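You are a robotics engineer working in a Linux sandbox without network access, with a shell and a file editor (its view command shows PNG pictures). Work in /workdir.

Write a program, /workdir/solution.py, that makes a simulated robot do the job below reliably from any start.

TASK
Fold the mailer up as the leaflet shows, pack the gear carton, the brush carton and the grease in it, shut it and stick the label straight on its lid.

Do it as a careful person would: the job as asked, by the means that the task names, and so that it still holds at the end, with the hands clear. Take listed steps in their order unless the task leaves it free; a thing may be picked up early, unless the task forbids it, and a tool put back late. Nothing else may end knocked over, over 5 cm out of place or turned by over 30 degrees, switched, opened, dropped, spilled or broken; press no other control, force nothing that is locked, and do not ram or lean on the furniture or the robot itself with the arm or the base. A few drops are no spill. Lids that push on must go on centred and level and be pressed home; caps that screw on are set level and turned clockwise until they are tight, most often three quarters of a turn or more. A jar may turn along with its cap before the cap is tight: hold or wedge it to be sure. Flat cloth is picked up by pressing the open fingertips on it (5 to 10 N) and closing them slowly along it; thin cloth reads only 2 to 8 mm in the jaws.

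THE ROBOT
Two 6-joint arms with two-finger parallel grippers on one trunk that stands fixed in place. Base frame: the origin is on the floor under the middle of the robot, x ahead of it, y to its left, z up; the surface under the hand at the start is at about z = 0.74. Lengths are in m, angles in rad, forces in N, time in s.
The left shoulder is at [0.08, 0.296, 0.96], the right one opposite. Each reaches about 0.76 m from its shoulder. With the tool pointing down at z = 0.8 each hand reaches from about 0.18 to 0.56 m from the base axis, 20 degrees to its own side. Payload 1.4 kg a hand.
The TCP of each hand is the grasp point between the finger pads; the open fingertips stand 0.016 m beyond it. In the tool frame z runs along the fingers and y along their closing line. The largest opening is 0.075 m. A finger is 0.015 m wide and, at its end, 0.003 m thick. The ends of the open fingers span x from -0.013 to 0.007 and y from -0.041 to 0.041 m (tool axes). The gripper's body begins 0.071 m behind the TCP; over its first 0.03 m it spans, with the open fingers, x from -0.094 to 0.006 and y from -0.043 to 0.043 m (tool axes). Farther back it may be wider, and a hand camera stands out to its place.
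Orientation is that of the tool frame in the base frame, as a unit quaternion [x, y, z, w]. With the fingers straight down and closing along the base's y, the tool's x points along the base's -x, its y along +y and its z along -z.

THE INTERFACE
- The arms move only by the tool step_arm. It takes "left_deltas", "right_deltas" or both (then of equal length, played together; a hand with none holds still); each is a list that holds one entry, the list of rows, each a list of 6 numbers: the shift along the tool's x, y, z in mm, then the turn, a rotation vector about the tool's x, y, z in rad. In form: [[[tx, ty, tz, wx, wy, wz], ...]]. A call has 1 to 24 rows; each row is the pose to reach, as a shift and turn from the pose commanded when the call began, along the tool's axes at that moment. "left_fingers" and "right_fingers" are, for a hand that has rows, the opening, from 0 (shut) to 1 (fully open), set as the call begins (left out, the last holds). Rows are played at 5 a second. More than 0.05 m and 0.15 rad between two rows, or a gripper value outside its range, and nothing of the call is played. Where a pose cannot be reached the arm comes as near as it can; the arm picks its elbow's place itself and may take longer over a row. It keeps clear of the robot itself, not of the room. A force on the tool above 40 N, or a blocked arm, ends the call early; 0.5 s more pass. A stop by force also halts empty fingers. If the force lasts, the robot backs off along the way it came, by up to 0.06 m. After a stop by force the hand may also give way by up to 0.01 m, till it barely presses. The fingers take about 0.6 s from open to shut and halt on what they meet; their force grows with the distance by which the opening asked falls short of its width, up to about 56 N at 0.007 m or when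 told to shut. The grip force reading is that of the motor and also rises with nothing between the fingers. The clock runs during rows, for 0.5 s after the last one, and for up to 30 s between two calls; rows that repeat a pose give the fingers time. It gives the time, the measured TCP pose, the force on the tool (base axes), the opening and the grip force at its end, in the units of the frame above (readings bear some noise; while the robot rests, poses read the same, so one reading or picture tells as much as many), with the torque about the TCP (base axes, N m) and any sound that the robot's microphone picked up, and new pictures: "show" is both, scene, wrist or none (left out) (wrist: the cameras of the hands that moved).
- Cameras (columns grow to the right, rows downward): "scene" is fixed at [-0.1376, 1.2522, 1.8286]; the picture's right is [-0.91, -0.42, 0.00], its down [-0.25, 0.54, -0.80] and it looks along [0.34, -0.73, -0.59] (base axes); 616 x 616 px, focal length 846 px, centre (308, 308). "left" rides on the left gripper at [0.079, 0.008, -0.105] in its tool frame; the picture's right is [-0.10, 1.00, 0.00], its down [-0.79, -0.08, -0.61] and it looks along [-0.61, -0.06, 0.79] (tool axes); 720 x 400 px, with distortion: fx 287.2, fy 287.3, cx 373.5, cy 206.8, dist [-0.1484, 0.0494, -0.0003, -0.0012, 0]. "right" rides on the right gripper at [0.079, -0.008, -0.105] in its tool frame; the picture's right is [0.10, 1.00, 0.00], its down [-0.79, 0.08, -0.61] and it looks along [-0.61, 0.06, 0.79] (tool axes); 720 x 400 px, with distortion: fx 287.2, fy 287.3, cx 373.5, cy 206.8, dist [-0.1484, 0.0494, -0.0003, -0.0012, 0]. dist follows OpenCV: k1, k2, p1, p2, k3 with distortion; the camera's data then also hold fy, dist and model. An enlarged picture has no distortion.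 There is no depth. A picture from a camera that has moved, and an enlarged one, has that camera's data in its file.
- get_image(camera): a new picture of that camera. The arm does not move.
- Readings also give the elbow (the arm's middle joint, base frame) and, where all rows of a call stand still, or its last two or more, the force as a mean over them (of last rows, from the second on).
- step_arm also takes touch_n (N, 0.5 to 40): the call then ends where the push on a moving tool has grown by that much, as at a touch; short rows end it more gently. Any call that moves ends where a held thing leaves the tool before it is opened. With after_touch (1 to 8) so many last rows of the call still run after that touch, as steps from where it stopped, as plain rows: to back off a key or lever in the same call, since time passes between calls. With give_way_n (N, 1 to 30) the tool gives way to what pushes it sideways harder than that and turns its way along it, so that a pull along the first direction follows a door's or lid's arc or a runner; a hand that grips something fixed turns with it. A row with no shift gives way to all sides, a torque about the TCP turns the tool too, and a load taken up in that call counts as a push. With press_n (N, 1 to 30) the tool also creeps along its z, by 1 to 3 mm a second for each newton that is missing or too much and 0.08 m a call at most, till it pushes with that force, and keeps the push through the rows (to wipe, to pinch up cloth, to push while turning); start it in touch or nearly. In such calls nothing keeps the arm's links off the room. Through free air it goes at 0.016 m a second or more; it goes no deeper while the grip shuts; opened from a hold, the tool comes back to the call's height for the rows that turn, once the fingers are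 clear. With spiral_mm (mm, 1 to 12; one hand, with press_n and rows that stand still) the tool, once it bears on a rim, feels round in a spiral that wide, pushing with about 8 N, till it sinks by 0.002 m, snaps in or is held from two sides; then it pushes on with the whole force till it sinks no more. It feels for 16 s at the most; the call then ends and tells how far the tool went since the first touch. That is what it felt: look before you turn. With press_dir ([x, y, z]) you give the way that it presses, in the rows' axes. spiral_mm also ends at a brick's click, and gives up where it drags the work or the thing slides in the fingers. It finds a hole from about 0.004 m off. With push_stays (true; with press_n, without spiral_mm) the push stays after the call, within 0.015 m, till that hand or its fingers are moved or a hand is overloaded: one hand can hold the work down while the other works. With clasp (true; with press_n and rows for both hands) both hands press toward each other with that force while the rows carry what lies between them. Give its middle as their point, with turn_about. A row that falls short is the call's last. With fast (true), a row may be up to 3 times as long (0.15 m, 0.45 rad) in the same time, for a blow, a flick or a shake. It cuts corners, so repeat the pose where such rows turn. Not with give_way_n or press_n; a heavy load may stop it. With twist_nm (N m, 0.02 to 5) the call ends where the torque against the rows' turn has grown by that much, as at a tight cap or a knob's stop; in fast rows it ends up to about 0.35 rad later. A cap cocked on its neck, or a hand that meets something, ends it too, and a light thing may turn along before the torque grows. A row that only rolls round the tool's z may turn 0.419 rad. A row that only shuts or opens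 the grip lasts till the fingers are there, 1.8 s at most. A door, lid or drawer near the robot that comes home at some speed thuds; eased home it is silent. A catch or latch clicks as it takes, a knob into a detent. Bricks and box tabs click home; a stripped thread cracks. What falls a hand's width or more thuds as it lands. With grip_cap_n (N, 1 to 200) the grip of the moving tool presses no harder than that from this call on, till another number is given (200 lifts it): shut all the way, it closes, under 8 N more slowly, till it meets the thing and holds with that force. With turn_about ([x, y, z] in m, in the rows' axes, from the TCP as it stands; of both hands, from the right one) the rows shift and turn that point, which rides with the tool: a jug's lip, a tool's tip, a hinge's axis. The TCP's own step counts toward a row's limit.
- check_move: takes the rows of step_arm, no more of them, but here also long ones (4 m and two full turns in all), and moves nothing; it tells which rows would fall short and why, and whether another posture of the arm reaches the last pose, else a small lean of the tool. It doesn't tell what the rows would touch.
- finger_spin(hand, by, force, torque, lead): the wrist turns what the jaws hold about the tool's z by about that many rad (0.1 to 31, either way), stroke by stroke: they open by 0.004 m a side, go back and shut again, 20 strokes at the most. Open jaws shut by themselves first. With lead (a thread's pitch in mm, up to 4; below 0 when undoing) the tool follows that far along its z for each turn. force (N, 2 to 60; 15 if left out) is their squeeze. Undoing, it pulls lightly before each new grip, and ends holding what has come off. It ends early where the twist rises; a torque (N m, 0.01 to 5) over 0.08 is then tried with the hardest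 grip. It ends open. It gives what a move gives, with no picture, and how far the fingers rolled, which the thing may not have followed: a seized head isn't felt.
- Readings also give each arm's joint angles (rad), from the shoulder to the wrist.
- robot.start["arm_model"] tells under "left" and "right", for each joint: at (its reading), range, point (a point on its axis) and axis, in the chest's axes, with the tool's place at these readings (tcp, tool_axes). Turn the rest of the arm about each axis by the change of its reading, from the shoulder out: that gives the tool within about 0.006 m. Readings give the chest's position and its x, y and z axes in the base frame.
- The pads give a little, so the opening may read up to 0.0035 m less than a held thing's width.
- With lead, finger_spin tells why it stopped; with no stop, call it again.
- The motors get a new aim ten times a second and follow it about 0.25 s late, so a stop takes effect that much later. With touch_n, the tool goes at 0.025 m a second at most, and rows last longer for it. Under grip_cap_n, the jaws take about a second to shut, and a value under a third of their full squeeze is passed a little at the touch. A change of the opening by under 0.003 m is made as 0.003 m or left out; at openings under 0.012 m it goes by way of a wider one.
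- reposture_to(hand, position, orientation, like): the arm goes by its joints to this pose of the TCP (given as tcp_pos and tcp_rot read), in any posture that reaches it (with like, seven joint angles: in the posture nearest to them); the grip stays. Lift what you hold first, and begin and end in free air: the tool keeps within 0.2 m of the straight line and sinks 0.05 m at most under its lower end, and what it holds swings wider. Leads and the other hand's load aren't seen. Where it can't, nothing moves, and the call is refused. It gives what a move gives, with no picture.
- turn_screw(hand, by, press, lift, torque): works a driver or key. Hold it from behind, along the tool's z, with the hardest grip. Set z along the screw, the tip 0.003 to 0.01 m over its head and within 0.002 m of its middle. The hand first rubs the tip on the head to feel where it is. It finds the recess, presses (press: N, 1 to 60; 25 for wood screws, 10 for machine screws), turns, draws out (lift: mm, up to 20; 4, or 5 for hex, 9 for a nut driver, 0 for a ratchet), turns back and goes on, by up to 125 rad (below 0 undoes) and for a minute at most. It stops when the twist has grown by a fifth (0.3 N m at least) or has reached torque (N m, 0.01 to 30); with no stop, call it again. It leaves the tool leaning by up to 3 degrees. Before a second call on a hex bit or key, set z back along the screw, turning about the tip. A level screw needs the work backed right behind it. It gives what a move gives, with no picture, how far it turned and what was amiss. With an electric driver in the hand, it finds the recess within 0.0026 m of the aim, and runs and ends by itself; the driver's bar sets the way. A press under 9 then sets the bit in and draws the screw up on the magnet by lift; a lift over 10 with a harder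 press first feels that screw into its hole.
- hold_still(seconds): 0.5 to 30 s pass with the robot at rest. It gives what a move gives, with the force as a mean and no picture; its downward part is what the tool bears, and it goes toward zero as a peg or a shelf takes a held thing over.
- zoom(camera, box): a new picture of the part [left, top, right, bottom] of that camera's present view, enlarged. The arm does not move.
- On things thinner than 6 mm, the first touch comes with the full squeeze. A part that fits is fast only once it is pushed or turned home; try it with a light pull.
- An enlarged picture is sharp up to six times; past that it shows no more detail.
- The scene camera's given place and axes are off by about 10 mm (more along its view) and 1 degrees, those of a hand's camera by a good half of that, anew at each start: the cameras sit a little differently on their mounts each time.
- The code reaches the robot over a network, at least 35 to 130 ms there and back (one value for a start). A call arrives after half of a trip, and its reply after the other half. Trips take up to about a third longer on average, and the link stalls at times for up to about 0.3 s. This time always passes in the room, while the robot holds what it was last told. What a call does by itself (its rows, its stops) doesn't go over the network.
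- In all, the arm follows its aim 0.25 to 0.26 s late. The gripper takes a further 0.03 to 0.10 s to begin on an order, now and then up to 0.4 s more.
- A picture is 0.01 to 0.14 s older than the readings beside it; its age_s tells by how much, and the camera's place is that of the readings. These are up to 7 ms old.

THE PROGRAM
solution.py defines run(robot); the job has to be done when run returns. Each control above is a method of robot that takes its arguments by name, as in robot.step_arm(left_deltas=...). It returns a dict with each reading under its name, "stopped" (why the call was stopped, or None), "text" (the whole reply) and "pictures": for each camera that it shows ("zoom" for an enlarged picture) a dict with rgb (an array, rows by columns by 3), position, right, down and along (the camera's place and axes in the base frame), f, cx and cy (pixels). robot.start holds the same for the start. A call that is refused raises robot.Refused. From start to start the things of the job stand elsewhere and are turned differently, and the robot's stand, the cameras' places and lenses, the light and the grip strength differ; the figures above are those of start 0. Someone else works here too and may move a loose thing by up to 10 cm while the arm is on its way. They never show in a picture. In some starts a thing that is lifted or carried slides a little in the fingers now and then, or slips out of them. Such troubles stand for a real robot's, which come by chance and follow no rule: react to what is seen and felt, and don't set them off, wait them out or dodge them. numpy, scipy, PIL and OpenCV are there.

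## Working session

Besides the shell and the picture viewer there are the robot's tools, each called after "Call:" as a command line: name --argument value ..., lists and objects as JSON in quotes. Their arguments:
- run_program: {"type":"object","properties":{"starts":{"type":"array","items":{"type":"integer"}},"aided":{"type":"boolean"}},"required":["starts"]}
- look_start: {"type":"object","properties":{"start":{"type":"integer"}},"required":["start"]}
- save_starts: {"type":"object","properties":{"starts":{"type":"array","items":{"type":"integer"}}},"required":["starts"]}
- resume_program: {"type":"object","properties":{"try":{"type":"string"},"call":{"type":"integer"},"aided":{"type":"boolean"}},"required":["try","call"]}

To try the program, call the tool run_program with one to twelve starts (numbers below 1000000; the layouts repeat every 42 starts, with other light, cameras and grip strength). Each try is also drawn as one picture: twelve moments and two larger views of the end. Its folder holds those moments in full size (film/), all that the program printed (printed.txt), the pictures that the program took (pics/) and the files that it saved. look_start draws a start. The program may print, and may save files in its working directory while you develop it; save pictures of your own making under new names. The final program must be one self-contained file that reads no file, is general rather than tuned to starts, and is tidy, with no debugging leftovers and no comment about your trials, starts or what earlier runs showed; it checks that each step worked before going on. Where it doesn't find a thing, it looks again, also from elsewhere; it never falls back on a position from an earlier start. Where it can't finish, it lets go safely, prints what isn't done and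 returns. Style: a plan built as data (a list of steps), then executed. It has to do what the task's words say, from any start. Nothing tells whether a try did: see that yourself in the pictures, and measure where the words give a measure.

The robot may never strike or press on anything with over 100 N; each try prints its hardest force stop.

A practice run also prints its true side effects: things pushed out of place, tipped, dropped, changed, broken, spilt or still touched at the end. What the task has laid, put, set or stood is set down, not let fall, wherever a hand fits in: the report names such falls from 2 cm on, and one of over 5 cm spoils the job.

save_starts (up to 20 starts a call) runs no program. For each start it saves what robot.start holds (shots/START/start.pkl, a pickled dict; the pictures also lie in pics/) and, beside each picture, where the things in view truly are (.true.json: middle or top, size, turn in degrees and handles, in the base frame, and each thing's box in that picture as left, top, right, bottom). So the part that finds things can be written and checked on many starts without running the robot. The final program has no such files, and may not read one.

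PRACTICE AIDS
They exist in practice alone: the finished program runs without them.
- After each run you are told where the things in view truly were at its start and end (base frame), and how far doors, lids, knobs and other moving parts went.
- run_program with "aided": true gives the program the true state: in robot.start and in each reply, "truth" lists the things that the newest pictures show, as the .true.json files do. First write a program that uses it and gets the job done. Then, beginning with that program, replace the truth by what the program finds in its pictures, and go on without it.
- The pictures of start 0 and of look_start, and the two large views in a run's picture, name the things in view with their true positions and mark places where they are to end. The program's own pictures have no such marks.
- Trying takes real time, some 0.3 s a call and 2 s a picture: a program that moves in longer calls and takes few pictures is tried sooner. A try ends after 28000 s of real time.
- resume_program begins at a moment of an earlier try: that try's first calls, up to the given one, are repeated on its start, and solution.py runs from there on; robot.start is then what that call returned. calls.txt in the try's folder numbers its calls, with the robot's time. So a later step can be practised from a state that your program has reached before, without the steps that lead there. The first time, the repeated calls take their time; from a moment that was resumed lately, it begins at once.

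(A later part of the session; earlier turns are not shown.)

```bash
cd /workdir; cat src/b_card.py src/f_hand.py
```

```text
# ---------------------------------------------------------------- the mailer's cutting pattern
# Box frame: x to the box's right, y from its front to its back, z up, origin in the middle of the floor panel.

CARD = 2.8 * MM
HALF_LENGTH, HALF_DEPTH, WALL = 93.2, 56.5, 58.0


def _mirror(points, sx=1, sy=1):
    points = [(sx * x, sy * y) for x, y in points]
    return points if sx * sy > 0 else points[::-1]


def _symmetric(right_half):
    return right_half + _mirror(right_half, sx=-1)


def _pattern():
    """name: (parent, point on the crease, crease axis, outline), in mm, outlines anticlockwise."""
    notch = [(9.3 * np.sin(a), -113.9 + 9.3 * np.cos(a)) for a in np.linspace(0.15, np.pi / 2, 5)]
    ear = [(90, 59.4), (136.8, 59.4), (141, 63.6), (141, 96.4), (116.6, 110.3), (90, 112)]
    outer = [(93.2, -56.5), (97.5, -57.5), (151.3, -57.5), (151.3, 57.5), (97.5, 57.5), (93.2, 56.5)]
    top = [(151.3, -53.5), (158.1, -53.2), (158.1, 53.2), (151.3, 53.5)]
    tabs = [(212.3, -50.5), (212.3, -40.2), (215.2, -38.5), (215.2, -20.5), (212.3, -18.6)]
    inner = [(158.1, -53.2)] + tabs + _mirror(tabs, sy=-1) + [(158.1, 53.2)]
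    wing = [(82.2, 117.1), (89.2, 118.2), (97.9, 122), (106.3, 128.4), (114.5, 137.8), (122.6, 149.2),
            (130.5, 163.1), (130.5, 199.9), (82.2, 217.3)]
    tuck = [(77.2, 224.2), (77.2, 253.2), (75.8, 261.9), (70.8, 269.4), (63.7, 274.1), (54.5, 275.5)]
    panels = {
        "floor": (None, None, None, _symmetric([(93.2, -56.5), (93.2, 56.5)])),
        "front": ("floor", (0, -56.5), (-1, 0), _symmetric(notch + [(90, -113.9), (90, -56.5)])),
        "back": ("floor", (0, 56.5), (1, 0), _symmetric([(90, 56.5), (90, 114.5)])),
        "lid": ("back", (0, 114.5), (1, 0), _symmetric([(82.2, 114.5), (82.2, 224.2)])),
        "tuck": ("lid", (0, 224.2), (1, 0), _symmetric(tuck)),
    }
    for s, side in ((1, "right"), (-1, "left")):
        axis = (0, -s)
        panels[side + " front ear"] = ("front", (90 * s, 0), axis, _mirror(ear, s, -1))
        panels[side + " back ear"] = ("back", (90 * s, 0), axis, _mirror(ear, s))
        panels[side + " outer"] = ("floor", (93.2 * s, 0), axis, _mirror(outer, s))
        panels[side + " top"] = (side + " outer", (151.3 * s, 0), axis, _mirror(top, s))
        panels[side + " inner"] = (side + " top", (158.1 * s, 0), axis, _mirror(inner, s))
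        panels[side + " wing"] = ("lid", (82.2 * s, 0), axis, _mirror(wing, s))
    return panels


PANELS = _pattern()
CREASES = [name for name in PANELS if name != "floor"]
SLOTS = [_mirror([(83.8, 17.8), (88.3, 17.8), (88.3, 41.3), (83.8, 41.3)], sx, sy)
         for sx in (1, -1) for sy in (1, -1)]


def panel_frames(angles):
    """For crease angles in degrees: each panel's map from the flat pattern to the box frame."""
    frames = {"floor": np.eye(4)}
    for name in CREASES:
        parent, point, axis, _ = PANELS[name]
        fold = hinge(np.r_[point, 0] * MM, np.r_[axis, 0], np.radians(angles.get(name, 0.0)))
        frames[name] = frames[parent] @ fold
    return frames


def _inside(outline, points):
    """Which of these 2-D points lie within the polygon."""
    a = np.asarray(outline, float)
    b = np.roll(a, -1, 0)
    x, y = points[:, :1], points[:, 1:2]
    rise = np.where(b[:, 1] == a[:, 1], 1e-9, b[:, 1] - a[:, 1])
    crossing = ((a[:, 1] > y) != (b[:, 1] > y)) & (x < a[:, 0] + (y - a[:, 1]) * (b[:, 0] - a[:, 0]) / rise)
    return crossing.sum(1) % 2 == 1


def _edge_samples(outline, spacing):
    """Points along a polygon and their outward normals."""
    a = np.asarray(outline, float)
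    points, normals = [], []
    for p, q in zip(a, np.roll(a, -1, 0)):
        count = int(np.linalg.norm(q - p) / spacing)
        for k in range(count):
            points.append(p + (q - p) * (k + 0.5) / count)
            normals.append(unit([q[1] - p[1], p[0] - q[0]]))
    return np.reshape(points, (-1, 2)), np.reshape(normals, (-1, 2))


def _blank_rim(spacing=4.0):
    """The flat blank's free edges, slots included, on its upper face."""
    points, normals = [], []
    for *_, outline in PANELS.values():
        p, n = _edge_samples(outline, spacing)
        free = ~np.any([_inside(other[3], p + gap * n) for other in PANELS.values() for gap in (1, 4, 7)], 0)
        points.append(p[free])
        normals.append(n[free])
    for slot in SLOTS:
        p, n = _edge_samples(slot, spacing)
        points.append(p)
        normals.append(-n)
    points, normals = np.vstack(points), np.vstack(normals)
    return np.c_[points * MM, np.full(len(points), CARD / 2)], np.c_[normals, np.zeros(len(points))]


RIM_POINTS, RIM_NORMALS = _blank_rim()


def _pattern_map():
    """The flat pattern in cells of 1 mm, holding each panel's number."""
    cells = np.full((600, 600), -1, np.int32)
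    for number, (*_, outline) in enumerate(PANELS.values()):
        cv2.fillPoly(cells, [np.round((np.array(outline) + 299.5) * 16).astype(np.int32)], number, shift=4)
    return cells


PATTERN = _pattern_map()


def panel_stack(angles):
    return np.array(list(panel_frames(angles).values()))


def card_hits(stack, eye, points):
    """The first panel on the line of sight through each point (-1 for none), and how far behind the point it is."""
    axes = stack[:, :3, :3].astype(np.float32)
    rays = (points - eye).astype(np.float32)
    near, along = (eye - stack[:, None, :3, 3]).astype(np.float32) @ axes, rays @ axes
    share = -near[..., 2] / np.where(np.abs(along[..., 2]) < 1e-6, 1e-6, along[..., 2])
    columns, rows = (((near[..., k] + share * along[..., k]) * 1000 + 300).clip(0, 599).astype(int) for k in (0, 1))
    share[(share <= 0) | (PATTERN[rows, columns] != np.arange(len(stack))[:, None])] = 99
    first = share.min(0)
    return np.where(first < 99, share.argmin(0), -1), (first - 1) * np.linalg.norm(rays, axis=1)


# ---------------------------------------------------------------- moves at the box
# One hand works and the other holds. Moves are written for the box's right side, in mm in the box frame with
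# z above the bench; a Cast gives them to the real hands and mirrors them for the left side.

WORKER, HOLDER = "worker", "holder"
CORNER = (6, 0)
ON_CARD = (0.0005, 0.007)
MIRROR = np.diag([-1.0, 1, 1, 1])


class Move:
    """Paths of the hands, with the pace and the options to play them by. Card and lean tell how the mailer is
    folded and tilted at their end; span is the opening that a good grip then reads. An exact move is corrected
    till it arrives, a firm one must meet resistance, and one with clicks is left out once so many were heard.
    Taps are the offsets at which the fingertips then feel for the floor's slots."""

    def __init__(self, paths, pace=0.03, fingers=None, card=None, lean=None, dwell=0.0,
                 exact=False, firm=False, span=None, clicks=None, taps=(), **options):
        self.paths = {name: waypoints(path) for name, path in paths.items()}
        self.pace, self.fingers, self.card, self.lean, self.dwell = pace, fingers or {}, card or {}, lean, dwell
        self.exact, self.firm, self.span, self.clicks, self.taps, self.options = exact, firm, span, clicks, taps, options


class Cast(namedtuple("Cast", "worker side")):
    """The hand that works, and whether the moves are played as written (1) or mirrored (-1)."""

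    def hand(self, role):
        return self.worker if role == WORKER else other_hand(self.worker)

    def angles(self, angles):
        swap = {"left": "right", "right": "left"} if self.side < 0 else {}
        return {" ".join(swap.get(word, word) for word in name.split()): angle for name, angle in angles.items()}

    def tip(self, tip):
        return tip if self.side > 0 else MIRROR @ tip @ np.diag([1.0, -1, 1, 1])

    def moves(self, moves):
        cast = [copy(move) for move in moves]
        for move in cast:
            move.paths = {self.hand(role): [(self.tip(tip), push * [self.side, 1, 1]) for tip, push in path]
                          for role, path in move.paths.items()}
            move.fingers = {self.hand(role): width for role, width in move.fingers.items()}
            move.card = self.angles(move.card)
        return cast


CASTS = [Cast(hand, side) for hand in HANDS for side in (1, -1)]


def _shut_fingers():
    """Points on the shut fingers in the fingertip frame."""
    sections = np.array([(0, -5, 6, 2.5), (30, -36, 8, 6), (48, -52, 8, 14), (66, -95, 8, 24), (87, -95, 8, 24)])
    points = []
    for up in np.r_[0:30:1.5, 30:88:4]:
        x0, x1, thick = (np.interp(up, sections[:, 0], sections[:, k]) for k in (1, 2, 3))
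        points += [(x, y, -up) for x in np.linspace(x0, x1, 4) for y in (0, thick, -thick)]
    return np.array(points) * MM


SHUT_FINGERS = _shut_fingers()


def hand_axes(facing, pitch=0.0, roll=0.0):
    """Tool axes in the box frame. Facing 0 looks to the back, 90 to the left; pitch leans the fingertips
    the way the hand faces, roll to the left of that."""
    upright = turn(UP * (90 + facing) * DEG) @ np.diag([-1.0, 1.0, -1.0])
    return upright @ turn([-roll * DEG, 0, 0]) @ turn([0, -pitch * DEG, 0])


def hand_at(x, y, z, axes, point=(0, 0)):
    """Fingertip pose in the box frame that puts this point of the fingertips at the place."""
    return pose(np.array([x, y, z]) * MM - UP * CARD / 2, hand_axes(*axes)) @ pose([-point[0] * MM, -point[1] * MM, 0])


def behind(frame, panel, spot, edge, axes):
    """Fingertip pose at which the shut fingers touch a panel's outer face. The tips aim at a spot of the flat
    pattern, or nearer to the edge beyond it where the edge would else meet the fingers high up."""
    for x, y in np.linspace(spot, edge, 30):
        tip = pose(apply(frame, [x * MM, y * MM, 0]), hand_axes(*axes))
        points = apply(inverse(frame) @ tip, SHUT_FINGERS)
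        depth = np.where(_inside(PANELS[panel][3], points[:, :2] / MM), points[:, 2], -1.0)
        if SHUT_FINGERS[depth.argmax(), 2] > -23 * MM:
            break
    tip[:3, 3] -= frame[:3, 2] * (depth.max() + CARD / 2)
    return tip


def shifted(tip, x, y, z):
    return pose(np.array([x, y, z]) * MM) @ tip


def raised(tip, rise):
    return shifted(tip, 0, 0, rise)


def press(newtons):
    return np.array([0.0, 0.0, -newtons])


def slack(path):
    return [tip for tip, _ in path]


def spring_back(peak):
    """The angle that a crease keeps after being folded to this one."""
    return 0.6 * (peak - 8)


def tilted(y, angle):
    """The box tilted about a line on the bench that runs across it."""
    return hinge(np.array([0, y * MM, -CARD / 2]), [1, 0, 0], angle * DEG)


def arc(angles, crease, contact, first, last, force=0.0, grip=0.0):
    """Path that folds a crease from one angle to another by pushing on a panel.
    While the panel is low, a push toward the crease keeps its edge from sliding down the finger."""
    panel, spot, edge, stances = contact
    path = []
    for angle in np.linspace(first, last, int(np.ceil(abs(last - first) / 8)) + 1):
        frame = panel_frames({**angles, crease: angle})[panel]
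        axes = [np.interp(angle, list(stances), values) for values in zip(*stances.values())]
        inward = np.cross(frame[:3, :3] @ np.r_[PANELS[crease][2], 0], frame[:3, 2])
        push = force * frame[:3, 2] + grip * max(np.cos(angle * DEG), 0) * inward
        path.append((behind(frame, panel, spot, edge, axes), push))
    return path


# ---------------------------------------------------------------- ways to hold the mailer

class Hold:
    """Take and leave give a hold's moves; effort is its cost to the router when it's taken just to carry."""
    roles, effort, tip = (HOLDER,), 1.0, None

    def carry(self, shifts):
        """Take the mailer through these shifts of its frame, just off the bench."""
        path = [raised(shift @ self.tip, 6) for shift in [np.eye(4)] + shifts]
        return Move({HOLDER: path + [shifts[-1] @ self.tip]}, 0.012, carrying=True)


class Bridge(Hold):
    """A pinch on the floor's card between two slots, with the fingertips' corners in the slots."""
    effort, span = 1.5, (0.031, 0.037)

    def __init__(self, x):
        self.tip = hand_at(x + 0.8, 0, 0.5, (-90, 32, 0), CORNER)

    def take(self, angles):
        down = raised(self.tip, 1.5)
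        return [Move({HOLDER: [raised(down, 70), raised(down, 8)]}, fingers={HOLDER: 0.048}, grip_cap_n=200),
                Move({HOLDER: raised(down, 3)}, 0.004, taps=(-5, 0.7, 2.2, -0.8, 3.7, -2.3, 5.2, 1.4)),
                Move({HOLDER: (down, press(5))}, fingers={HOLDER: 0.0}, span=self.span, grip_cap_n=30, rest=8),
                Move({HOLDER: self.tip})]

    def leave(self, angles):
        return [Move({HOLDER: self.tip}, fingers={HOLDER: 0.05}, grip_cap_n=200, rest=2),
                Move({HOLDER: [raised(self.tip, 10), raised(self.tip, 70)]}, 0.02)]


class Pin(Hold):
    """Both fingertips press the card on the bench; the press builds up in stages."""

    def __init__(self, tip, width):
        self.tip, self.width = tip, width

    def take(self, angles):
        return [Move({HOLDER: [raised(self.tip, 80), raised(self.tip, 8)]}, fingers={HOLDER: self.width}, grip_cap_n=200),
                Move({HOLDER: self.tip}, 0.006, rest=0)] \
            + [Move({HOLDER: (self.tip, press(force))}, 0.006, firm=True) for force in (5, 10, 15)]

    def leave(self, angles):
        return [Move({HOLDER: [self.tip, raised(self.tip, 8)]}, 0.006), Move({HOLDER: raised(self.tip, 80)})]


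class WallPinch(Hold):
    """A pinch on the front wall, which stands the box firmly on the bench."""
    effort = 0.8
    tip = hand_at(-52, -HALF_DEPTH, 37, (-90, 30, 0))

    def take(self, angles):
        over = shifted(self.tip, 0, -50 * np.cos(angles["front"] * DEG), 0)
        return [Move({HOLDER: [raised(over, 80), raised(over, 30)]}, fingers={HOLDER: 0.032}, grip_cap_n=200),
                Move({HOLDER: over}, 0.01),
                Move({HOLDER: [blend(over, self.tip, 0.5), self.tip]}, 0.002, {HOLDER: 0.0}, {"front": 90}, span=ON_CARD, rest=4),
                Move({HOLDER: (self.tip, press(8))}, 0.005)]

    def leave(self, angles):
        return [Move({HOLDER: self.tip}), Move({HOLDER: self.tip}, fingers={HOLDER: 0.028}, rest=2),
                Move({HOLDER: [raised(self.tip, 30), raised(self.tip, 80)]}, 0.02)]


class TuckPinch(Hold):
    """A pinch on the tuck flap of the upright lid."""
    tip = hand_at(-35, HALF_DEPTH, 190, (-90, 35, 0))

    def bent(self, bend):
        return self.riding({"back": 90, "lid": -bend / 8, "tuck": bend})

    def riding(self, angles):
        return panel_frames(angles)["tuck"] @ inverse(panel_frames({"back": 90})["tuck"]) @ self.tip

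    def take(self, angles):
        over = pose(self.riding(angles)[:3, 3], self.tip[:3, :3])
        return [Move({HOLDER: [shifted(over, -50, 0, 35), shifted(over, -25, 0, 15)]}, fingers={HOLDER: 0.05}, grip_cap_n=200),
                Move({HOLDER: over}, 0.012),
                Move({HOLDER: [blend(over, self.tip, 0.5), self.tip]}, 0.004, {HOLDER: 0.0}, {"lid": 0, "tuck": 0},
                     span=ON_CARD, rest=4),
                Move({HOLDER: (self.tip, press(4))}, 0.005)]

    def leave(self, angles):
        tip = self.bent(angles["tuck"] if angles["tuck"] > 15 else 0)
        return [Move({HOLDER: tip}, 0.012), Move({HOLDER: tip}, fingers={HOLDER: 0.03}, rest=2),
                Move({HOLDER: [tip @ pose([0, 0, -0.06]), shifted(tip, -90, -40, 30)]}, 0.02)]


class Backstop(Hold):
    """A finger behind the back wall, so that the box can be pushed from the front."""
    tip = hand_at(0, HALF_DEPTH + 7, 30, (-90, 30, 0), (0, -21))

    def take(self, angles):
        way = [shifted(self.tip, -150, 15, 90), shifted(self.tip, -40, 15, 30), shifted(self.tip, 0, 8, 0)]
        return [Move({HOLDER: way}, 0.02, {HOLDER: 0.042}, grip_cap_n=200), Move({HOLDER: self.tip}, 0.004)]

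    def leave(self, angles):
        return [Move({HOLDER: [shifted(self.tip, 0, 12, 10), shifted(self.tip, -150, 15, 90)]}, 0.02)]

    def bracing(self, path):
        """The worker's path, with the holder pushing back from behind the box."""
        path = waypoints(path)
        return {WORKER: path, HOLDER: [(self.tip, np.array([0, -push[1], 0])) for _, push in path]}


class Clasp(Hold):
    """Both hands' shut fingers on the ends of the closed box, to slide it."""
    roles = (WORKER, HOLDER)
    tip = hand_at(97.5, 0, 22, (0, 20, 22))

    def paths(self, stages):
        """Both hands' paths through stages of (the box's shift, mm out, mm up, squeeze)."""
        return {role: [(shift @ cast.tip(shifted(self.tip, out, 0, up)), shift[:3, 0] * -cast.side * squeeze)
                       for shift, out, up, squeeze in stages]
                for role, cast in ((WORKER, Cast("right", 1)), (HOLDER, Cast("left", -1)))}

    def take(self, angles):
        return [Move(self.paths([(np.eye(4), 25, 60, 0), (np.eye(4), 12, 0, 0)]), 0.02, {WORKER: 0.0, HOLDER: 0.0}),
                Move(self.paths([(np.eye(4), 0, 0, 0), (np.eye(4), 0, 0, 4)]), 0.005)]

    def carry(self, shifts):
        return Move(self.paths([(shift, 0, 0, 4) for shift in shifts]), 0.008)

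    def leave(self, angles):
        return [Move(self.paths([(np.eye(4), 0, 0, 0), (np.eye(4), 15, 0, 0), (np.eye(4), 25, 60, 0)]), 0.012)]


BRIDGES = [Bridge(86), Bridge(-86)]
FLOOR_PIN = Pin(hand_at(-30, 29, 3, (-90, 35, 0), CORNER), 0.044)
FLAP_PIN = Pin(hand_at(-190, 0, 3, (0, 15, 0), CORNER), 0.036)
WALL_PINCH, TUCK_PINCH, BACKSTOP, CLASP = WallPinch(), TuckPinch(), Backstop(), Clasp()
```

```bash
cd /workdir; cat src/m_job.py; cat dev/harness.py
```

```text
# ---------------------------------------------------------------- the robot at work

def apart(a, b):
    """How far two poses on the bench differ, a turn counting as its sweep at 0.15 m."""
    return max(np.linalg.norm((a - b)[:2, 3]), 0.15 * abs(wrap(heading(a) - heading(b))))


Cargo = namedtuple("Cargo", "name grasp origin")
BOX_INSIDE = np.mgrid[-80:81:4, -48:49:4, 16:17].reshape(3, -1).T * MM


class Job:
    """What the robot knows of the bench, and its means to look and to act."""

    def __init__(self, robot):
        self.rig = Rig(robot)
        self.scene_view = View(robot.start["pictures"]["scene"])
        self.survey = Survey(self.rig.arms, self.scene_view.frame)
        self.room = Room(self.rig.arms)
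        self.pilot = Pilot(self.rig, self.room, self.scene_view.frame[:3, 3])
        self.berths, self.grip, self.anchor, self.cargo, self.packed, self.locked = {}, None, None, None, set(), set()

    # ---- looking

    def camera_pose(self, camera):
        return self.survey.scene if camera == "scene" else self.rig.arms[camera].tip @ self.rig.arms[camera].camera

    def look(self, camera):
        view = self.rig.look(camera)
        view.frame, view.camera = self.camera_pose(camera), camera
        return view

    def zoom(self, points):
        """An enlarged scene picture of these points."""
        side = self.scene_view.rgb.shape[0]
        pixels = np.nan_to_num(self.scene_view.project(points, self.survey.scene))
        half = np.clip(np.ptp(pixels, axis=0).max() / 2 + 12, side / 10, side / 2 - 1)
        middle = np.clip((pixels.min(0) + pixels.max(0)) / 2, half, side - half)
        view = self.rig.zoom("scene", np.r_[middle - half, middle + half])
        view.frame, view.camera = self.survey.scene @ inverse(self.survey.given) @ view.frame, "scene"
        return view

    def look_at(self, name, points, nearest=0.22, farthest=0.36, tried=()):
        self.fly(name, self.pilot.vantage(name, points, nearest, farthest, tried), 0.0, rest=2)
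        return self.look(name)

    def card_points(self, creases=()):
        """Points on the mailer, more of them on what these creases swing."""
        frames = panel_frames(self.room.angles)
        return np.vstack([apply(self.room.box @ frames[name], CARD_POINTS[name][::24 if name in creases else 90])
                          for name in PANELS])

    def sightings(self, *views):
        balls = np.vstack([self.pilot.bulk(name)[0] for name in HANDS]).astype(float)
        return [Sighting(view, balls, 2.5 if view.camera in self.holders else 1.0) for view in views]

    def measure(self, sightings, creases=()):
        """Fit the mailer to some pictures, searching all round if it has been moved; returns the fit if it is sound."""
        room = self.room
        fit = MailerFit(sightings, room.box, room.angles, creases, self.locked)
        if not fit.sound:
            sightings = sightings + self.sightings(self.look("scene"))
            fit = max([fit] + [MailerFit(sightings, box, room.angles, creases, self.locked)
                               for box in likely_places(sightings, room.box, room.angles)], key=lambda fit: fit.score)
        if fit.sound:
            room.box, room.angles = fit.flat, fit.angles
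            return fit

    def inspect(self, name, creases=()):
        """Measure the mailer, and above all these creases, with a free hand's camera and the others.
        What doesn't show well is looked at again from elsewhere."""
        sightings, eyes, unseen, fit = [], [], creases, None
        for _ in range(3):
            points = self.card_points(unseen)
            view = self.look_at(name, points, tried=eyes)
            eyes.append(view.frame[:3, 3])
            sightings = sightings[:1] * bool(fit) + self.sightings(view, self.zoom(points), *map(self.look, self.holders))
            fit = self.measure(sightings, creases)
            unseen = fit.unseen(creases) if fit else creases
            if fit and (not unseen or len(eyes) > 1):
                break
        if not fit:
            raise Failed("the mailer can't be made out")

    def notice(self, name, view):
        """Look for an item or the label in a picture, near its last place first."""
        kind, room = KINDS[name], self.room
        last = room.items[name].frame if name in room.items else room.label if name == "label" else None
        place = None if last is None else spot(view, kind, last[:2, 3] - 0.06, last[:2, 3] + 0.06)
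        if place is None:
            place = spot(view, kind, (0.18, -0.6), (0.78, 0.6))
        if place is None:
            return False
        if name == "label":
            place = place @ flat_pose(0, 0, np.pi * (place[0, 1] < 0))
            room.label = place @ pose([0, -LABEL_LENGTH / 2, kind.size[2]])
            room.feeder = Thing(place @ pose([0, 0.0425, 0]), (0.12, 0.118, 0.075))
        else:
            turned = 0.0 if last is None else heading(last) - heading(place)
            turned = turned if kind.ring is not None else np.pi * round(turned / np.pi)
            room.items[name] = Thing(place @ flat_pose(0, 0, turned), kind.size)
        return True

    def find(self, name):
        """Search for an item or the label: at its last place, from the scene camera, then all over the bench."""
        known = self.room.label if name == "label" else self.room.items[name].frame if name in self.room.items else None
        side = self.rig.arms[LABELLER if name == "label" else PACKER].side

        def from_hand(place):
            return self.look_at(HANDS[int(place[1] < 0)], place + _disc(140, 0)[::2], 0.25, 0.42)

        def from_scene():
            for hand in HANDS:
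                self.park(hand)
            self.rig.wait(0.5)
            return self.look("scene")

        looks = [partial(from_hand, known[:3, 3])] * 2 if known is not None else []
        looks += [from_scene] + [partial(from_hand, np.array([x, y * side, BENCH + 0.03]))
                                 for y in (0.4, 0.15, -0.1, -0.35) for x in (0.32, 0.56)]
        for look in looks:
            with suppress(Failed):
                if self.notice(name, look()):
                    return
        raise Failed(f"the {name} is nowhere to be seen")

    # ---- moving

    @property
    def holders(self):
        return [self.grip.cast.hand(role) for role in self.grip.hold.roles] if self.grip else []

    def park(self, name):
        if name not in self.berths:
            self.berths[name] = self.pilot.berth(name)
        if np.abs(self.rig.arms[name].aim - self.berths[name]).max() > 0.05:
            self.pilot.fly(name, self.berths[name], 0.0, rest=0)

    def make_way(self, name, tips):
        """Park the other hand if it is idle and in the way of these poses."""
        other = other_hand(name)
        q = self.rig.arms[name].linkage.joints(np.array(tips))
        if other not in self.holders and (ball_gaps(self.pilot.bulk(name, q, 0.04), self.pilot.bulk(other)) < 0.03).any():
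            self.park(other)

    def fly(self, name, goal, width=None, rest=0):
        self.make_way(name, [blend(self.rig.arms[name].aim, goal, 0.5), goal])
        self.pilot.fly(name, goal, width, rest)

    def play(self, moves, frame=None):
        """Play moves given in a frame: the box's unless told otherwise, and for a hand that holds, its anchor."""
        frame, clicks = self.room.box if frame is None else frame, self.rig.clicks
        frames = {name: self.anchor if name in self.holders else frame for name in HANDS}
        movers = [name for name in HANDS if any(name in move.paths for move in moves)]
        if len(movers) == 1:
            self.make_way(movers[0], [frames[movers[0]] @ tip for move in moves for tip, _ in move.paths[movers[0]]])
        arrived = set(self.holders)
        for move in moves:
            if move.clicks and self.rig.clicks >= clicks + move.clicks:
                continue
            paths = {name: [(frames[name] @ tip, frames[name][:3, :3] @ push) for tip, push in path]
                     for name, path in move.paths.items()}
            for name in [name for name in paths if name not in arrived]:
                arrived.add(name)
                if np.abs(self.rig.arms[name].aim - paths[name][0][0]).max() > 0.05:
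                    self.pilot.fly(name, paths[name][0][0], move.fingers.get(name))
            self.rig.move(paths, move.pace, move.fingers, **move.options)
            self.room.angles = {**self.room.angles, **move.card}
            for name, path in paths.items():
                self.verify(name, move, *path[-1])
                if move.taps:
                    frames[name] = self.room.box = self.feel(name, path[-1][0], move.taps) @ frames[name]
            if move.dwell:
                self.rig.wait(move.dwell)

    def verify(self, name, move, tip, push):
        arm = self.rig.arms[name]
        if move.exact:
            self.rig.settle(name, tip, push)
        if move.firm and np.linalg.norm((arm.aim - arm.tip)[:3, 3]) > 0.012:
            raise Failed(f"the {name} hand slid off")
        if move.span and not move.span[0] < arm.width < move.span[1]:
            raise Failed(f"the {name} hand has no proper grip")

    def feel(self, name, over, offsets):
        """Tap the card at these offsets ahead of a pose till the fingertips sink into slots; returns the shift to there."""
        arm, heights = self.rig.arms[name], []
        for offset in offsets:
            shift = pose(-unit(over[:3, 0] * [1, 1, 0]) * offset * MM)
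            down = raised(shift @ over, -3)
            self.rig.move({name: [shift @ over, shift @ over, down, (down, press(4))]}, 0.005, rest=2)
            heights.append(arm.tip[2, 3])
            if heights[-1] < np.median(heights[:-1] or heights) - 1 * MM:
                return shift
            self.rig.move({name: [down, shift @ over]}, 0.005, rest=0)
        raise Failed(f"the {name} hand doesn't find the slots")

    def approach(self, name, moves):
        """Go to where a hand's moves begin and look at the mailer from there, since someone may have moved it."""
        first = next(move for move in moves if name in move.paths)
        for _ in range(3):
            seen = self.room.box
            self.fly(name, seen @ first.paths[name][0][0], 0.0, rest=2)
            if not self.measure(self.sightings(self.look(name), self.zoom(self.card_points()))):
                self.inspect(name)
            if apart(seen, self.room.box) < 0.015:
                break

    def take(self, grip):
        if grip == self.grip:
            return
        self.leave()
        if grip.hold:
            cast, hold = grip
            self.approach(cast.hand(HOLDER), cast.moves(hold.take(cast.angles(self.room.angles))))
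            self.play(cast.moves(hold.take(cast.angles(self.room.angles))))
            self.grip, self.anchor = grip, self.room.box

    def leave(self):
        if self.grip:
            self.play(self.grip.cast.moves(self.grip.hold.leave(self.grip.cast.angles(self.room.angles))))
            self.grip = None

    def carry(self, leg):
        """Take the mailer along a leg of its route, and correct what it then is off by."""
        cast, hold = leg.grip
        self.take(leg.grip)
        if WORKER not in hold.roles:
            self.park(cast.worker)
        for boxes in (leg.boxes[1:], leg.boxes[-1:]):
            mirror = MIRROR if cast.side < 0 else np.eye(4)
            shifts = [inverse(self.anchor) @ box @ inverse(self.room.box) @ self.anchor for box in boxes]
            self.play(cast.moves([hold.carry([mirror @ shift @ mirror for shift in shifts])]))
            self.anchor, self.room.box = self.anchor @ shifts[-1], boxes[-1]
            self.play(cast.moves(hold.take(self.room.angles)[-1:]))
            if WORKER in hold.roles:
                self.leave()
            self.inspect(cast.worker)
            if self.grip is None or apart(self.room.box, boxes[-1]) < 0.006:
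                break

    def pick_up(self, name, choose):
        """Hover over an item till it is seen to lie still, then lift it. Choose gives a grasp and what goes with it."""
        for _ in range(4):
            grasp, rest = choose()
            planned, cast = self.room.items[name].frame, Cast(grasp.hand, 1)
            self.play(cast.moves([hover_move(grasp.tip, grasp.width)]), planned @ grasp.skew)
            if not self.notice(name, self.look(grasp.hand)):
                self.find(name)
            elif apart(planned, self.room.items[name].frame) < 0.02:
                place = self.room.items[name].frame @ grasp.skew
                self.play(cast.moves(pick_moves(grasp.tip, grasp.width)), place)
                self.pilot.loads[grasp.hand], self.cargo = ITEM_LOAD, Cargo(name, grasp, place)
                del self.room.items[name]
                return rest
        raise Failed(f"the {name} doesn't lie where it was seen")

    def unload(self):
        self.pilot.loads[self.cargo.grasp.hand], self.cargo = NO_LOAD, None

    def put_on_bench(self, place):
        name, grasp, _ = self.cargo
        self.play(Cast(grasp.hand, 1).moves(put_moves(grasp.tip, grasp.width, 35)), place)
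        self.unload()
        self.room.items[name] = Thing(place, KINDS[name].size)

    def set_aside(self, name, box, angles, sweeps):
        self.leave()
        self.put_on_bench(self.pick_up(name, partial(side_place, self.room, name, box, angles, sweeps)))

    def locate(self, name):
        """Find out where an item that has left the hand has got to: into the box, or else onto the bench."""
        inside, eyes = apply(self.room.box, BOX_INSIDE), []
        for _ in range(2 if len(self.locked) == 2 * len(LOCKED) else 0):
            view = self.look_at(min(HANDS, key=self.pilot.distance_to_box), inside[::23], 0.2, 0.3, eyes)
            eyes.append(view.frame[:3, 3])
            if KINDS[name].shows(view.colours(view.project(inside)[None])).sum() > 18:
                self.packed.add(name)
                return
        self.find(name)
        if (np.abs(apply(inverse(self.room.box), self.room.items[name].frame[:3, 3])) < BOX_INSIDE.max(0))[:2].all() and eyes:
            self.packed.add(name)
            del self.room.items[name]

    # ---- after a setback

    def lift_clear(self, name):
        """Take the load off a hand that is near something, open it unless it carries, and lift it."""
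        arm = self.rig.arms[name]
        if self.pilot.gaps(name, arm.posture[None], arm.width)[0] < 0.02:
            width = min(arm.width + 0.018, 0.075) if arm.width > 0.0005 else 0.0
            with suppress(Failed):
                self.rig.move({name: arm.tip}, fingers={} if len(self.pilot.loads[name]) else {name: width}, grip_cap_n=200, rest=2)
            way = UP if len(self.pilot.loads[name]) else unit(UP - arm.aim[:3, 2])
            for _ in range(3):
                with suppress(Failed):
                    self.rig.move({name: pose(0.025 * way) @ arm.aim}, 0.013, rest=0)

    def let_go(self):
        """Free both hands: the mailer is set down, and an item that is still in the fingers goes back to its place."""
        if self.cargo:
            arm = self.rig.arms[self.cargo.grasp.hand]
            if arm.width < self.cargo.grasp.width + 0.004:
                self.rig.move({arm.name: arm.aim}, fingers={arm.name: 0.0}, grip_cap_n=18, rest=6)
            if not 0.012 < arm.width < self.cargo.grasp.width + 0.004:
                self.unload()
        holder = self.grip.cast.hand(HOLDER) if self.grip and WORKER not in self.grip.hold.roles else None
        for name in HANDS:
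            if name != holder:
                self.lift_clear(name)
        if holder:
            held = self.rig.arms[holder].aim @ inverse(self.grip.cast.tip(self.grip.hold.tip))
            if held[2, 2] > 0.98 and apart(held, self.anchor) > 0.02:
                self.anchor = self.room.box = flat_pose(*held[:2, 3], heading(held), self.anchor[2, 3])
            try:
                self.leave()
            except Failed:
                self.lift_clear(holder)
        self.grip = None
        if self.cargo:
            self.put_on_bench(self.cargo.origin)

    def take_stock(self, creases):
        """Look the mailer over, and find any item that has gone astray."""
        self.inspect(min((name for name in HANDS if not len(self.pilot.loads[name])), key=self.pilot.distance_to_box), creases)
        for name in ITEMS:
            if name not in self.room.items and name not in self.packed:
                self.locate(name)

import sys,types,time,io,traceback,hashlib
SINGLES=['FLOOR_PIN','FLAP_PIN','WALL_PINCH','TUCK_PINCH','BACKSTOP','CLASP','NO_PUSH','NO_LOAD']
def _singles(): return {**{n:globals()[n] for n in SINGLES},'B0':BRIDGES[0],'B1':BRIDGES[1]}
class Pk(pickle.Pickler):
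    def persistent_id(s,o):
        if isinstance(o,Spy): return 'spy'
        if isinstance(o,(type,types.FunctionType)) and globals().get(o.__name__) is o: return 'g:'+o.__name__
        for n,v in s.singles.items():
            if v is o: return n
class Upk(pickle.Unpickler):
    def persistent_load(s,k): return globals().get('SPY') if k=='spy' else globals()[k[2:]] if k[:2]=='g:' else _singles()[k]
def dump(o,path):
    with open(path,'wb') as f: p=Pk(f); p.singles=_singles(); p.dump(o)
def load(path): return Upk(open(path,'rb')).load()
def say(*a):
    with open('log.txt','a') as f: print(*a,file=f)
def short(k): return ''.join(w[0] for w in k.split()) if ' ' in k else k
def fmt(v,d=0): return '['+' '.join(f'{x:.{d}f}' for x in v)+']'
class Spy:
    def __init__(s,robot,n=0):
        s._r=robot; s.n=n; s.start=robot.start; s.Refused=robot.Refused; s.truth={}; s.pics=0; s.seen(robot.start)
    def seen(s,r):
        s.now={t['name']:t for t in r.get('truth',[])}; s.truth.update(s.now); s.t=r.get('t',getattr(s,'t',0))
    def __getattr__(s,name):
        def call(**kw):
            if time.time()-T0>REAL_LIMIT: raise KeyboardInterrupt
            r=getattr(s._r,name)(**kw); s.n+=1; s.seen(r); s.pics+=name in('zoom','get_image')
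            if r.get('stopped'): say('   !!',s.n,r['stopped'][:90])
            for line in r['text'].split('\n'):
                if 'sound' in line or 'heard' in line or 'click' in line or 'thud' in line or 'reach' in line: say('   >>',s.n,line[:120])
            return r
        return call
    def angles(s): return {NAMES[k]:t['now'] for k,t in s.truth.items() if k in NAMES}
def tbox(job,th=None):
    th=SPY.truth if th is None else th
    if 'mailer' not in th: return None
    keep={n:t for n,t in SPY.now.items() if n=='mailer' or NAMES.get(n) in('front','back','left outer','right outer')}
    T=true_box(keep) if len(keep)>=3 and 'mailer' in keep else flat_pose(*th['mailer']['centre'][:2],th['mailer']['yaw']*DEG,0.7414)
    T=getattr(job,'gauge',np.eye(4))@T; T[2,3]=BENCH+CARD/2; return T
def pos(T): return fmt([T[0,3]*1e3,T[1,3]*1e3,wrap(heading(T)+np.pi/2)/DEG])
def off(A,B): D=inverse(A)@B; return fmt(np.r_[D[:2,3]*1e3,heading(D)/DEG],1)
def wrap_method(cls,name,before=None,after=None):
    old=getattr(cls,name)
    def new(s,*a,**k):
        if before: before(s,*a,**k)
        r=old(s,*a,**k)
        if after: after(s,r,*a,**k)
        return r
    setattr(cls,name,new)
def tag_view(rig,view,*a,**k): view.call=SPY.n; view.truth=dict(SPY.now)
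wrap_method(Rig,'look',after=tag_view); wrap_method(Rig,'zoom',after=tag_view)
EXPECT={}
def angle_text(a,ref=None):
    return ' '.join(f'{short(k)}={v:.0f}' for k,v in a.items() if abs(v-EXPECT.get(k,0))>1.5)
def log_verify(job,name,move,tip,push):
    if 'DRY' in globals(): return
    a=job.rig.arms[name]; B=job.room.box; t=''
    if SPY.now:
        now={NAMES[k]:v['now'] for k,v in SPY.now.items() if k in NAMES}; t=angle_text(now); EXPECT.update({k:v for k,v in now.items() if abs(v-EXPECT.get(k,0))>1.5})
        if 'mailer' in SPY.now: t+=' box'+off(B,tbox(job))+(f" tilt {SPY.now['mailer'].get('tilt')}" if SPY.now['mailer'].get('tilt') else '')
    say('     .',SPY.n,name[0].upper(),fmt(apply(inverse(B),a.tip[:3,3])*1e3+[0,0,1.4]),'m'+fmt(B[:3,:3].T@(a.aim-a.tip)[:3,3]*1e3),'F'+fmt(B[:3,:3].T@a.force),f'w{a.width*1e3:.1f}',t)
wrap_method(Job,'verify',before=log_verify)
def record(job,kind,views,**more):
    if 'DRY' in globals(): return
    rec=dict(kind=kind,n=SPY.n,views=[dict(call=v.call,camera=v.camera,frame=v.frame,truth=v.truth) for v in views],box=job.room.box,angles=dict(job.room.angles),
        balls={h:job.pilot.bulk(h)[0] for h in HANDS},tips={h:a.tip for h,a in job.rig.arms.items()},widths={h:a.width for h,a in job.rig.arms.items()},
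        tbox=tbox(job),tangles=SPY.angles(),gauge=getattr(job,'gauge',None),holders=job.holders,phase=PHASE[0],items={k:v.frame for k,v in job.room.items.items()},label=job.room.label,**more)
    with open('records.pkl','ab') as f: pickle.dump(rec,f)
PHASE=['']
_measure=Job.measure
class FakeFit:
    def unseen(s,c): return []
def measure(job,sightings,creases=()):
    if 'DRY' in globals(): return FakeFit()
    views=[s.view for s in sightings]
    record(job,'measure',views,creases=list(creases),locked=set(job.locked),vballs=[s.balls for s in sightings],doubts=[s.doubt for s in sightings]); before=job.room.box
    t0=time.process_time(); fit=_measure(job,sightings,creases); text=f'{time.process_time()-t0:.1f}s '
    text+=f'sc {fit.score:.0f} ag {fit.agreement:.2f} '+''.join(f'?{short(k)} ' for k in fit.unseen(creases)) if fit else 'UNSOUND '
    if SPY.truth:
        ta=SPY.angles(); text+='err'+off(tbox(job),job.room.box)+' '+' '.join(f'{short(k)}={v:.0f}({ta[k]:.0f})' for k,v in job.room.angles.items() if k in ta and (abs(v-ta[k])>4 or k in creases))
    else: text+=' '.join(f'{short(k)}={v:.0f}' for k,v in job.room.angles.items() if k in creases)
    say('   measure',[v.call for v in views],pos(job.room.box),'moved'+off(before,job.room.box),text)
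    return fit
Job.measure=measure
def log_locate(job,r,item):
    t=SPY.truth.get(item); say('   located',item,item in job.packed,t and hasattr(job,'gauge') and fmt(apply(inverse(tbox(job)),apply(job.gauge,t['centre']))*1e3),t and t.get('tilt'))
wrap_method(Job,'locate',after=log_locate)
_sol=Stick.seen_on_lid
def sol(job):
    r=_sol(job); say('   on lid',None if r is None else off(np.eye(4),r),SPY.n); return r
Stick.seen_on_lid=staticmethod(sol)
def describe(grip): return f"{grip.cast.worker[0].upper()}{grip.cast.side:+d} {type(grip.hold).__name__ if grip.hold else '-'}"
def log_route(f,r):
    say(f'   route {time.process_time()-f.t0:.1f}s from',pos(f.job.room.box))
    for ph,st in list(zip(f.plan,f.stops))[:ROUTE_LINES[0]]: say('       ',ph.title[:30].ljust(30),describe(st.grip),pos(st.box),f'{st.rehearsal.margins(f.job.room,st.box[None])[0]*1e3:.0f}',[describe(l.grip)+f' {len(l.boxes)}' for l in st.legs] or '')
    ROUTE_LINES[0]=3
ROUTE_LINES=[20]
wrap_method(Foreman,'route',before=lambda f:setattr(f,'t0',time.process_time()),after=log_route)
def checkpoint(f):
    title=f.plan[0].title
    if title!=PHASE[0]:
        PHASE[0]=title; say(f'## {title} | call {SPY.n} t {SPY.t:.0f} pics {SPY.pics} cpu {time.process_time():.0f} real {time.time()-T0:.0f}')
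        if STOP_AT and title.startswith(STOP_AT): raise KeyboardInterrupt
        if 'DRY' not in globals() and SAVE:
            for st in f.stops:
                for r in [st.rehearsal]+[l.rehearsal for l in st.legs]: r.fields={}
            rp=f.job.rig.reply; f.job.rig.reply=None; dump((f.job,f.stops,len(f.plan),SPY.n,SPY.truth),f'ck_{SPY.n}.pkl'); f.job.rig.reply=rp
wrap_method(Foreman,'arrive',before=checkpoint)
wrap_method(Job,'take',before=lambda j,g:g!=j.grip and g.hold and say('  take',describe(g),SPY.n))
wrap_method(Job,'carry',before=lambda j,l:say('  carry to',pos(l.boxes[-1]),SPY.n))
wrap_method(Job,'set_aside',before=lambda j,n,*a:say('  set aside',n,SPY.n),after=lambda j,r,n,*a:say('  put at',pos(j.room.items[n].frame)))
wrap_method(Job,'feel',after=lambda j,r,*a:say('   felt',fmt(r[:3,3]*1e3,1),SPY.n))
_jf=Arm.joints_for
def jf(s,tip,near):
    q,m=_jf(s,tip,near)
    if m<0.03: say('   reach',s.name,round(m,3),fmt(q,2),'near',fmt(near,2),'ideal',fmt(s.linkage.joints(tip[None])[0],2),'err',fmt(s.errors[:6],2))
    return q,m
Arm.joints_for=jf
wrap_method(Job,'let_go',before=lambda j:say('  let go',SPY.n))
def log_notice(j,r,name,view):
    t=view.truth.get(name); T=j.room.label@pose([0,0.04,0]) if name=='label' and r else j.room.items[name].frame if r else None
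    say('   notice',name,view.call,r and pos(T),off(j.gauge@flat_pose(*t['centre'][:2],t['yaw']*DEG),T) if r and t and hasattr(j,'gauge') else '')
wrap_method(Job,'notice',after=log_notice)
for c_ in(Fold,Pack,Stick): wrap_method(c_,'perform',before=lambda s,j,g,a:say('  do',getattr(getattr(s,'script',None),'__name__',getattr(s,'item','label')),getattr(s,'fixed','') or '',describe(g),'try',a,SPY.n))
_print=print
def print(*a,**k):
    if 'file' in k: return _print(*a,**k)
    say('!!!!',*a); _print(str(a[0])[:120]); SETBACKS[0]-=1
    if SETBACKS[0]<=0: raise KeyboardInterrupt
_get_ready=get_ready
def get_ready(job):
    if RESUME: return
    key=hashlib.md5(np.array(SPY.start['pictures']['scene']['position']).tobytes()).hexdigest()[:8]+'.pkl' if CACHE else ''
    if CACHE and os.path.exists('/workdir/dev/cache/'+key):
        old=load('/workdir/dev/cache/'+key)
        for h,a in job.rig.arms.items(): a.mount=old.rig.arms[h].mount; a.set_errors(old.rig.arms[h].errors); a.resync()
        job.survey.__dict__.update({**old.survey.__dict__,'arms':job.rig.arms}); job.room.__dict__.update({**old.room.__dict__,'arms':job.rig.arms})
        job.pilot.ceiling=BENCH+0.06
        for h in HANDS: job.park(h)
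        job.pilot.ceiling=BENCH; job.look('scene')
    else:
        _get_ready(job)
        if CACHE: rp=job.rig.reply; job.rig.reply=None; dump(job,'cache_'+key); job.rig.reply=rp
    if SPY.truth: job.gauge=job.room.box@inverse(true_box(SPY.truth)); say('gauge',off(true_box(SPY.truth),job.room.box))
    r=job.room; say('edge',round(r.edge,3),'leaflet',pos(r.leaflet.frame),r.leaflet.size.round(2),'pinch',label_pinch_for(r))
_run=run; _Job=Job; _Foreman=Foreman; RESUME=None; STOP_AT=None; SAVE=True; CK=None
def find_ck(st):
    import glob
    for f in sorted(glob.glob('/workdir/runs/*/ck_*.pkl'),reverse=True):
        n=f.split('ck_')[1][:-4]; c=os.path.dirname(f)+'/calls.txt'
        t=[float(l.split()[1]) for l in open(c) if l.split()[0]==n] if os.path.exists(c) else []
        if t and abs(t[0]-st['t'])<0.11:
            r=load(f); job=r[0]; say('resumed',f)
            for s in('left','right'):
                if s+' outer' in job.locked: job.locked|={s+' front ear',s+' back ear'}; job.room.angles={**job.room.angles,s+' front ear':90,s+' back ear':90}
            return r
    raise Exception('no checkpoint at t=%s'%st['t'])
def run(robot):
    global SPY,T0,RESUME
    SPY=Spy(robot); T0=time.time()
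    if robot.start['t']>0:
        job,stops,count,SPY.n,truth=RESUME=find_ck(robot.start); SPY.truth={**truth,**SPY.truth}; job.rig.reply=robot.start
        for h,a in job.rig.arms.items(): assert np.abs(a.read[:3,3]-robot.start[h+'_tcp_pos']).max()<0.002 or 'text' in robot.start,'wrong call'
        _Job.__new__=staticmethod(lambda cls,*a:job); _Job.__init__=lambda s,r:None
        def init(s,job,plan): s.job,s.plan,s.stops=job,list(plan)[-count:],(stops if KEEP_ROUTE else [])
        _Foreman.__init__=init
    try: _run(SPY)
    except KeyboardInterrupt: pass
    except Exception: say(traceback.format_exc()); raise
    finally: say(f'## end call {SPY.n} t {SPY.t:.0f} pics {SPY.pics} cpu {time.process_time():.0f} real {time.time()-T0:.0f}')
KEEP_ROUTE=True; CACHE=False; REAL_LIMIT=1e9; SETBACKS=[99]
```

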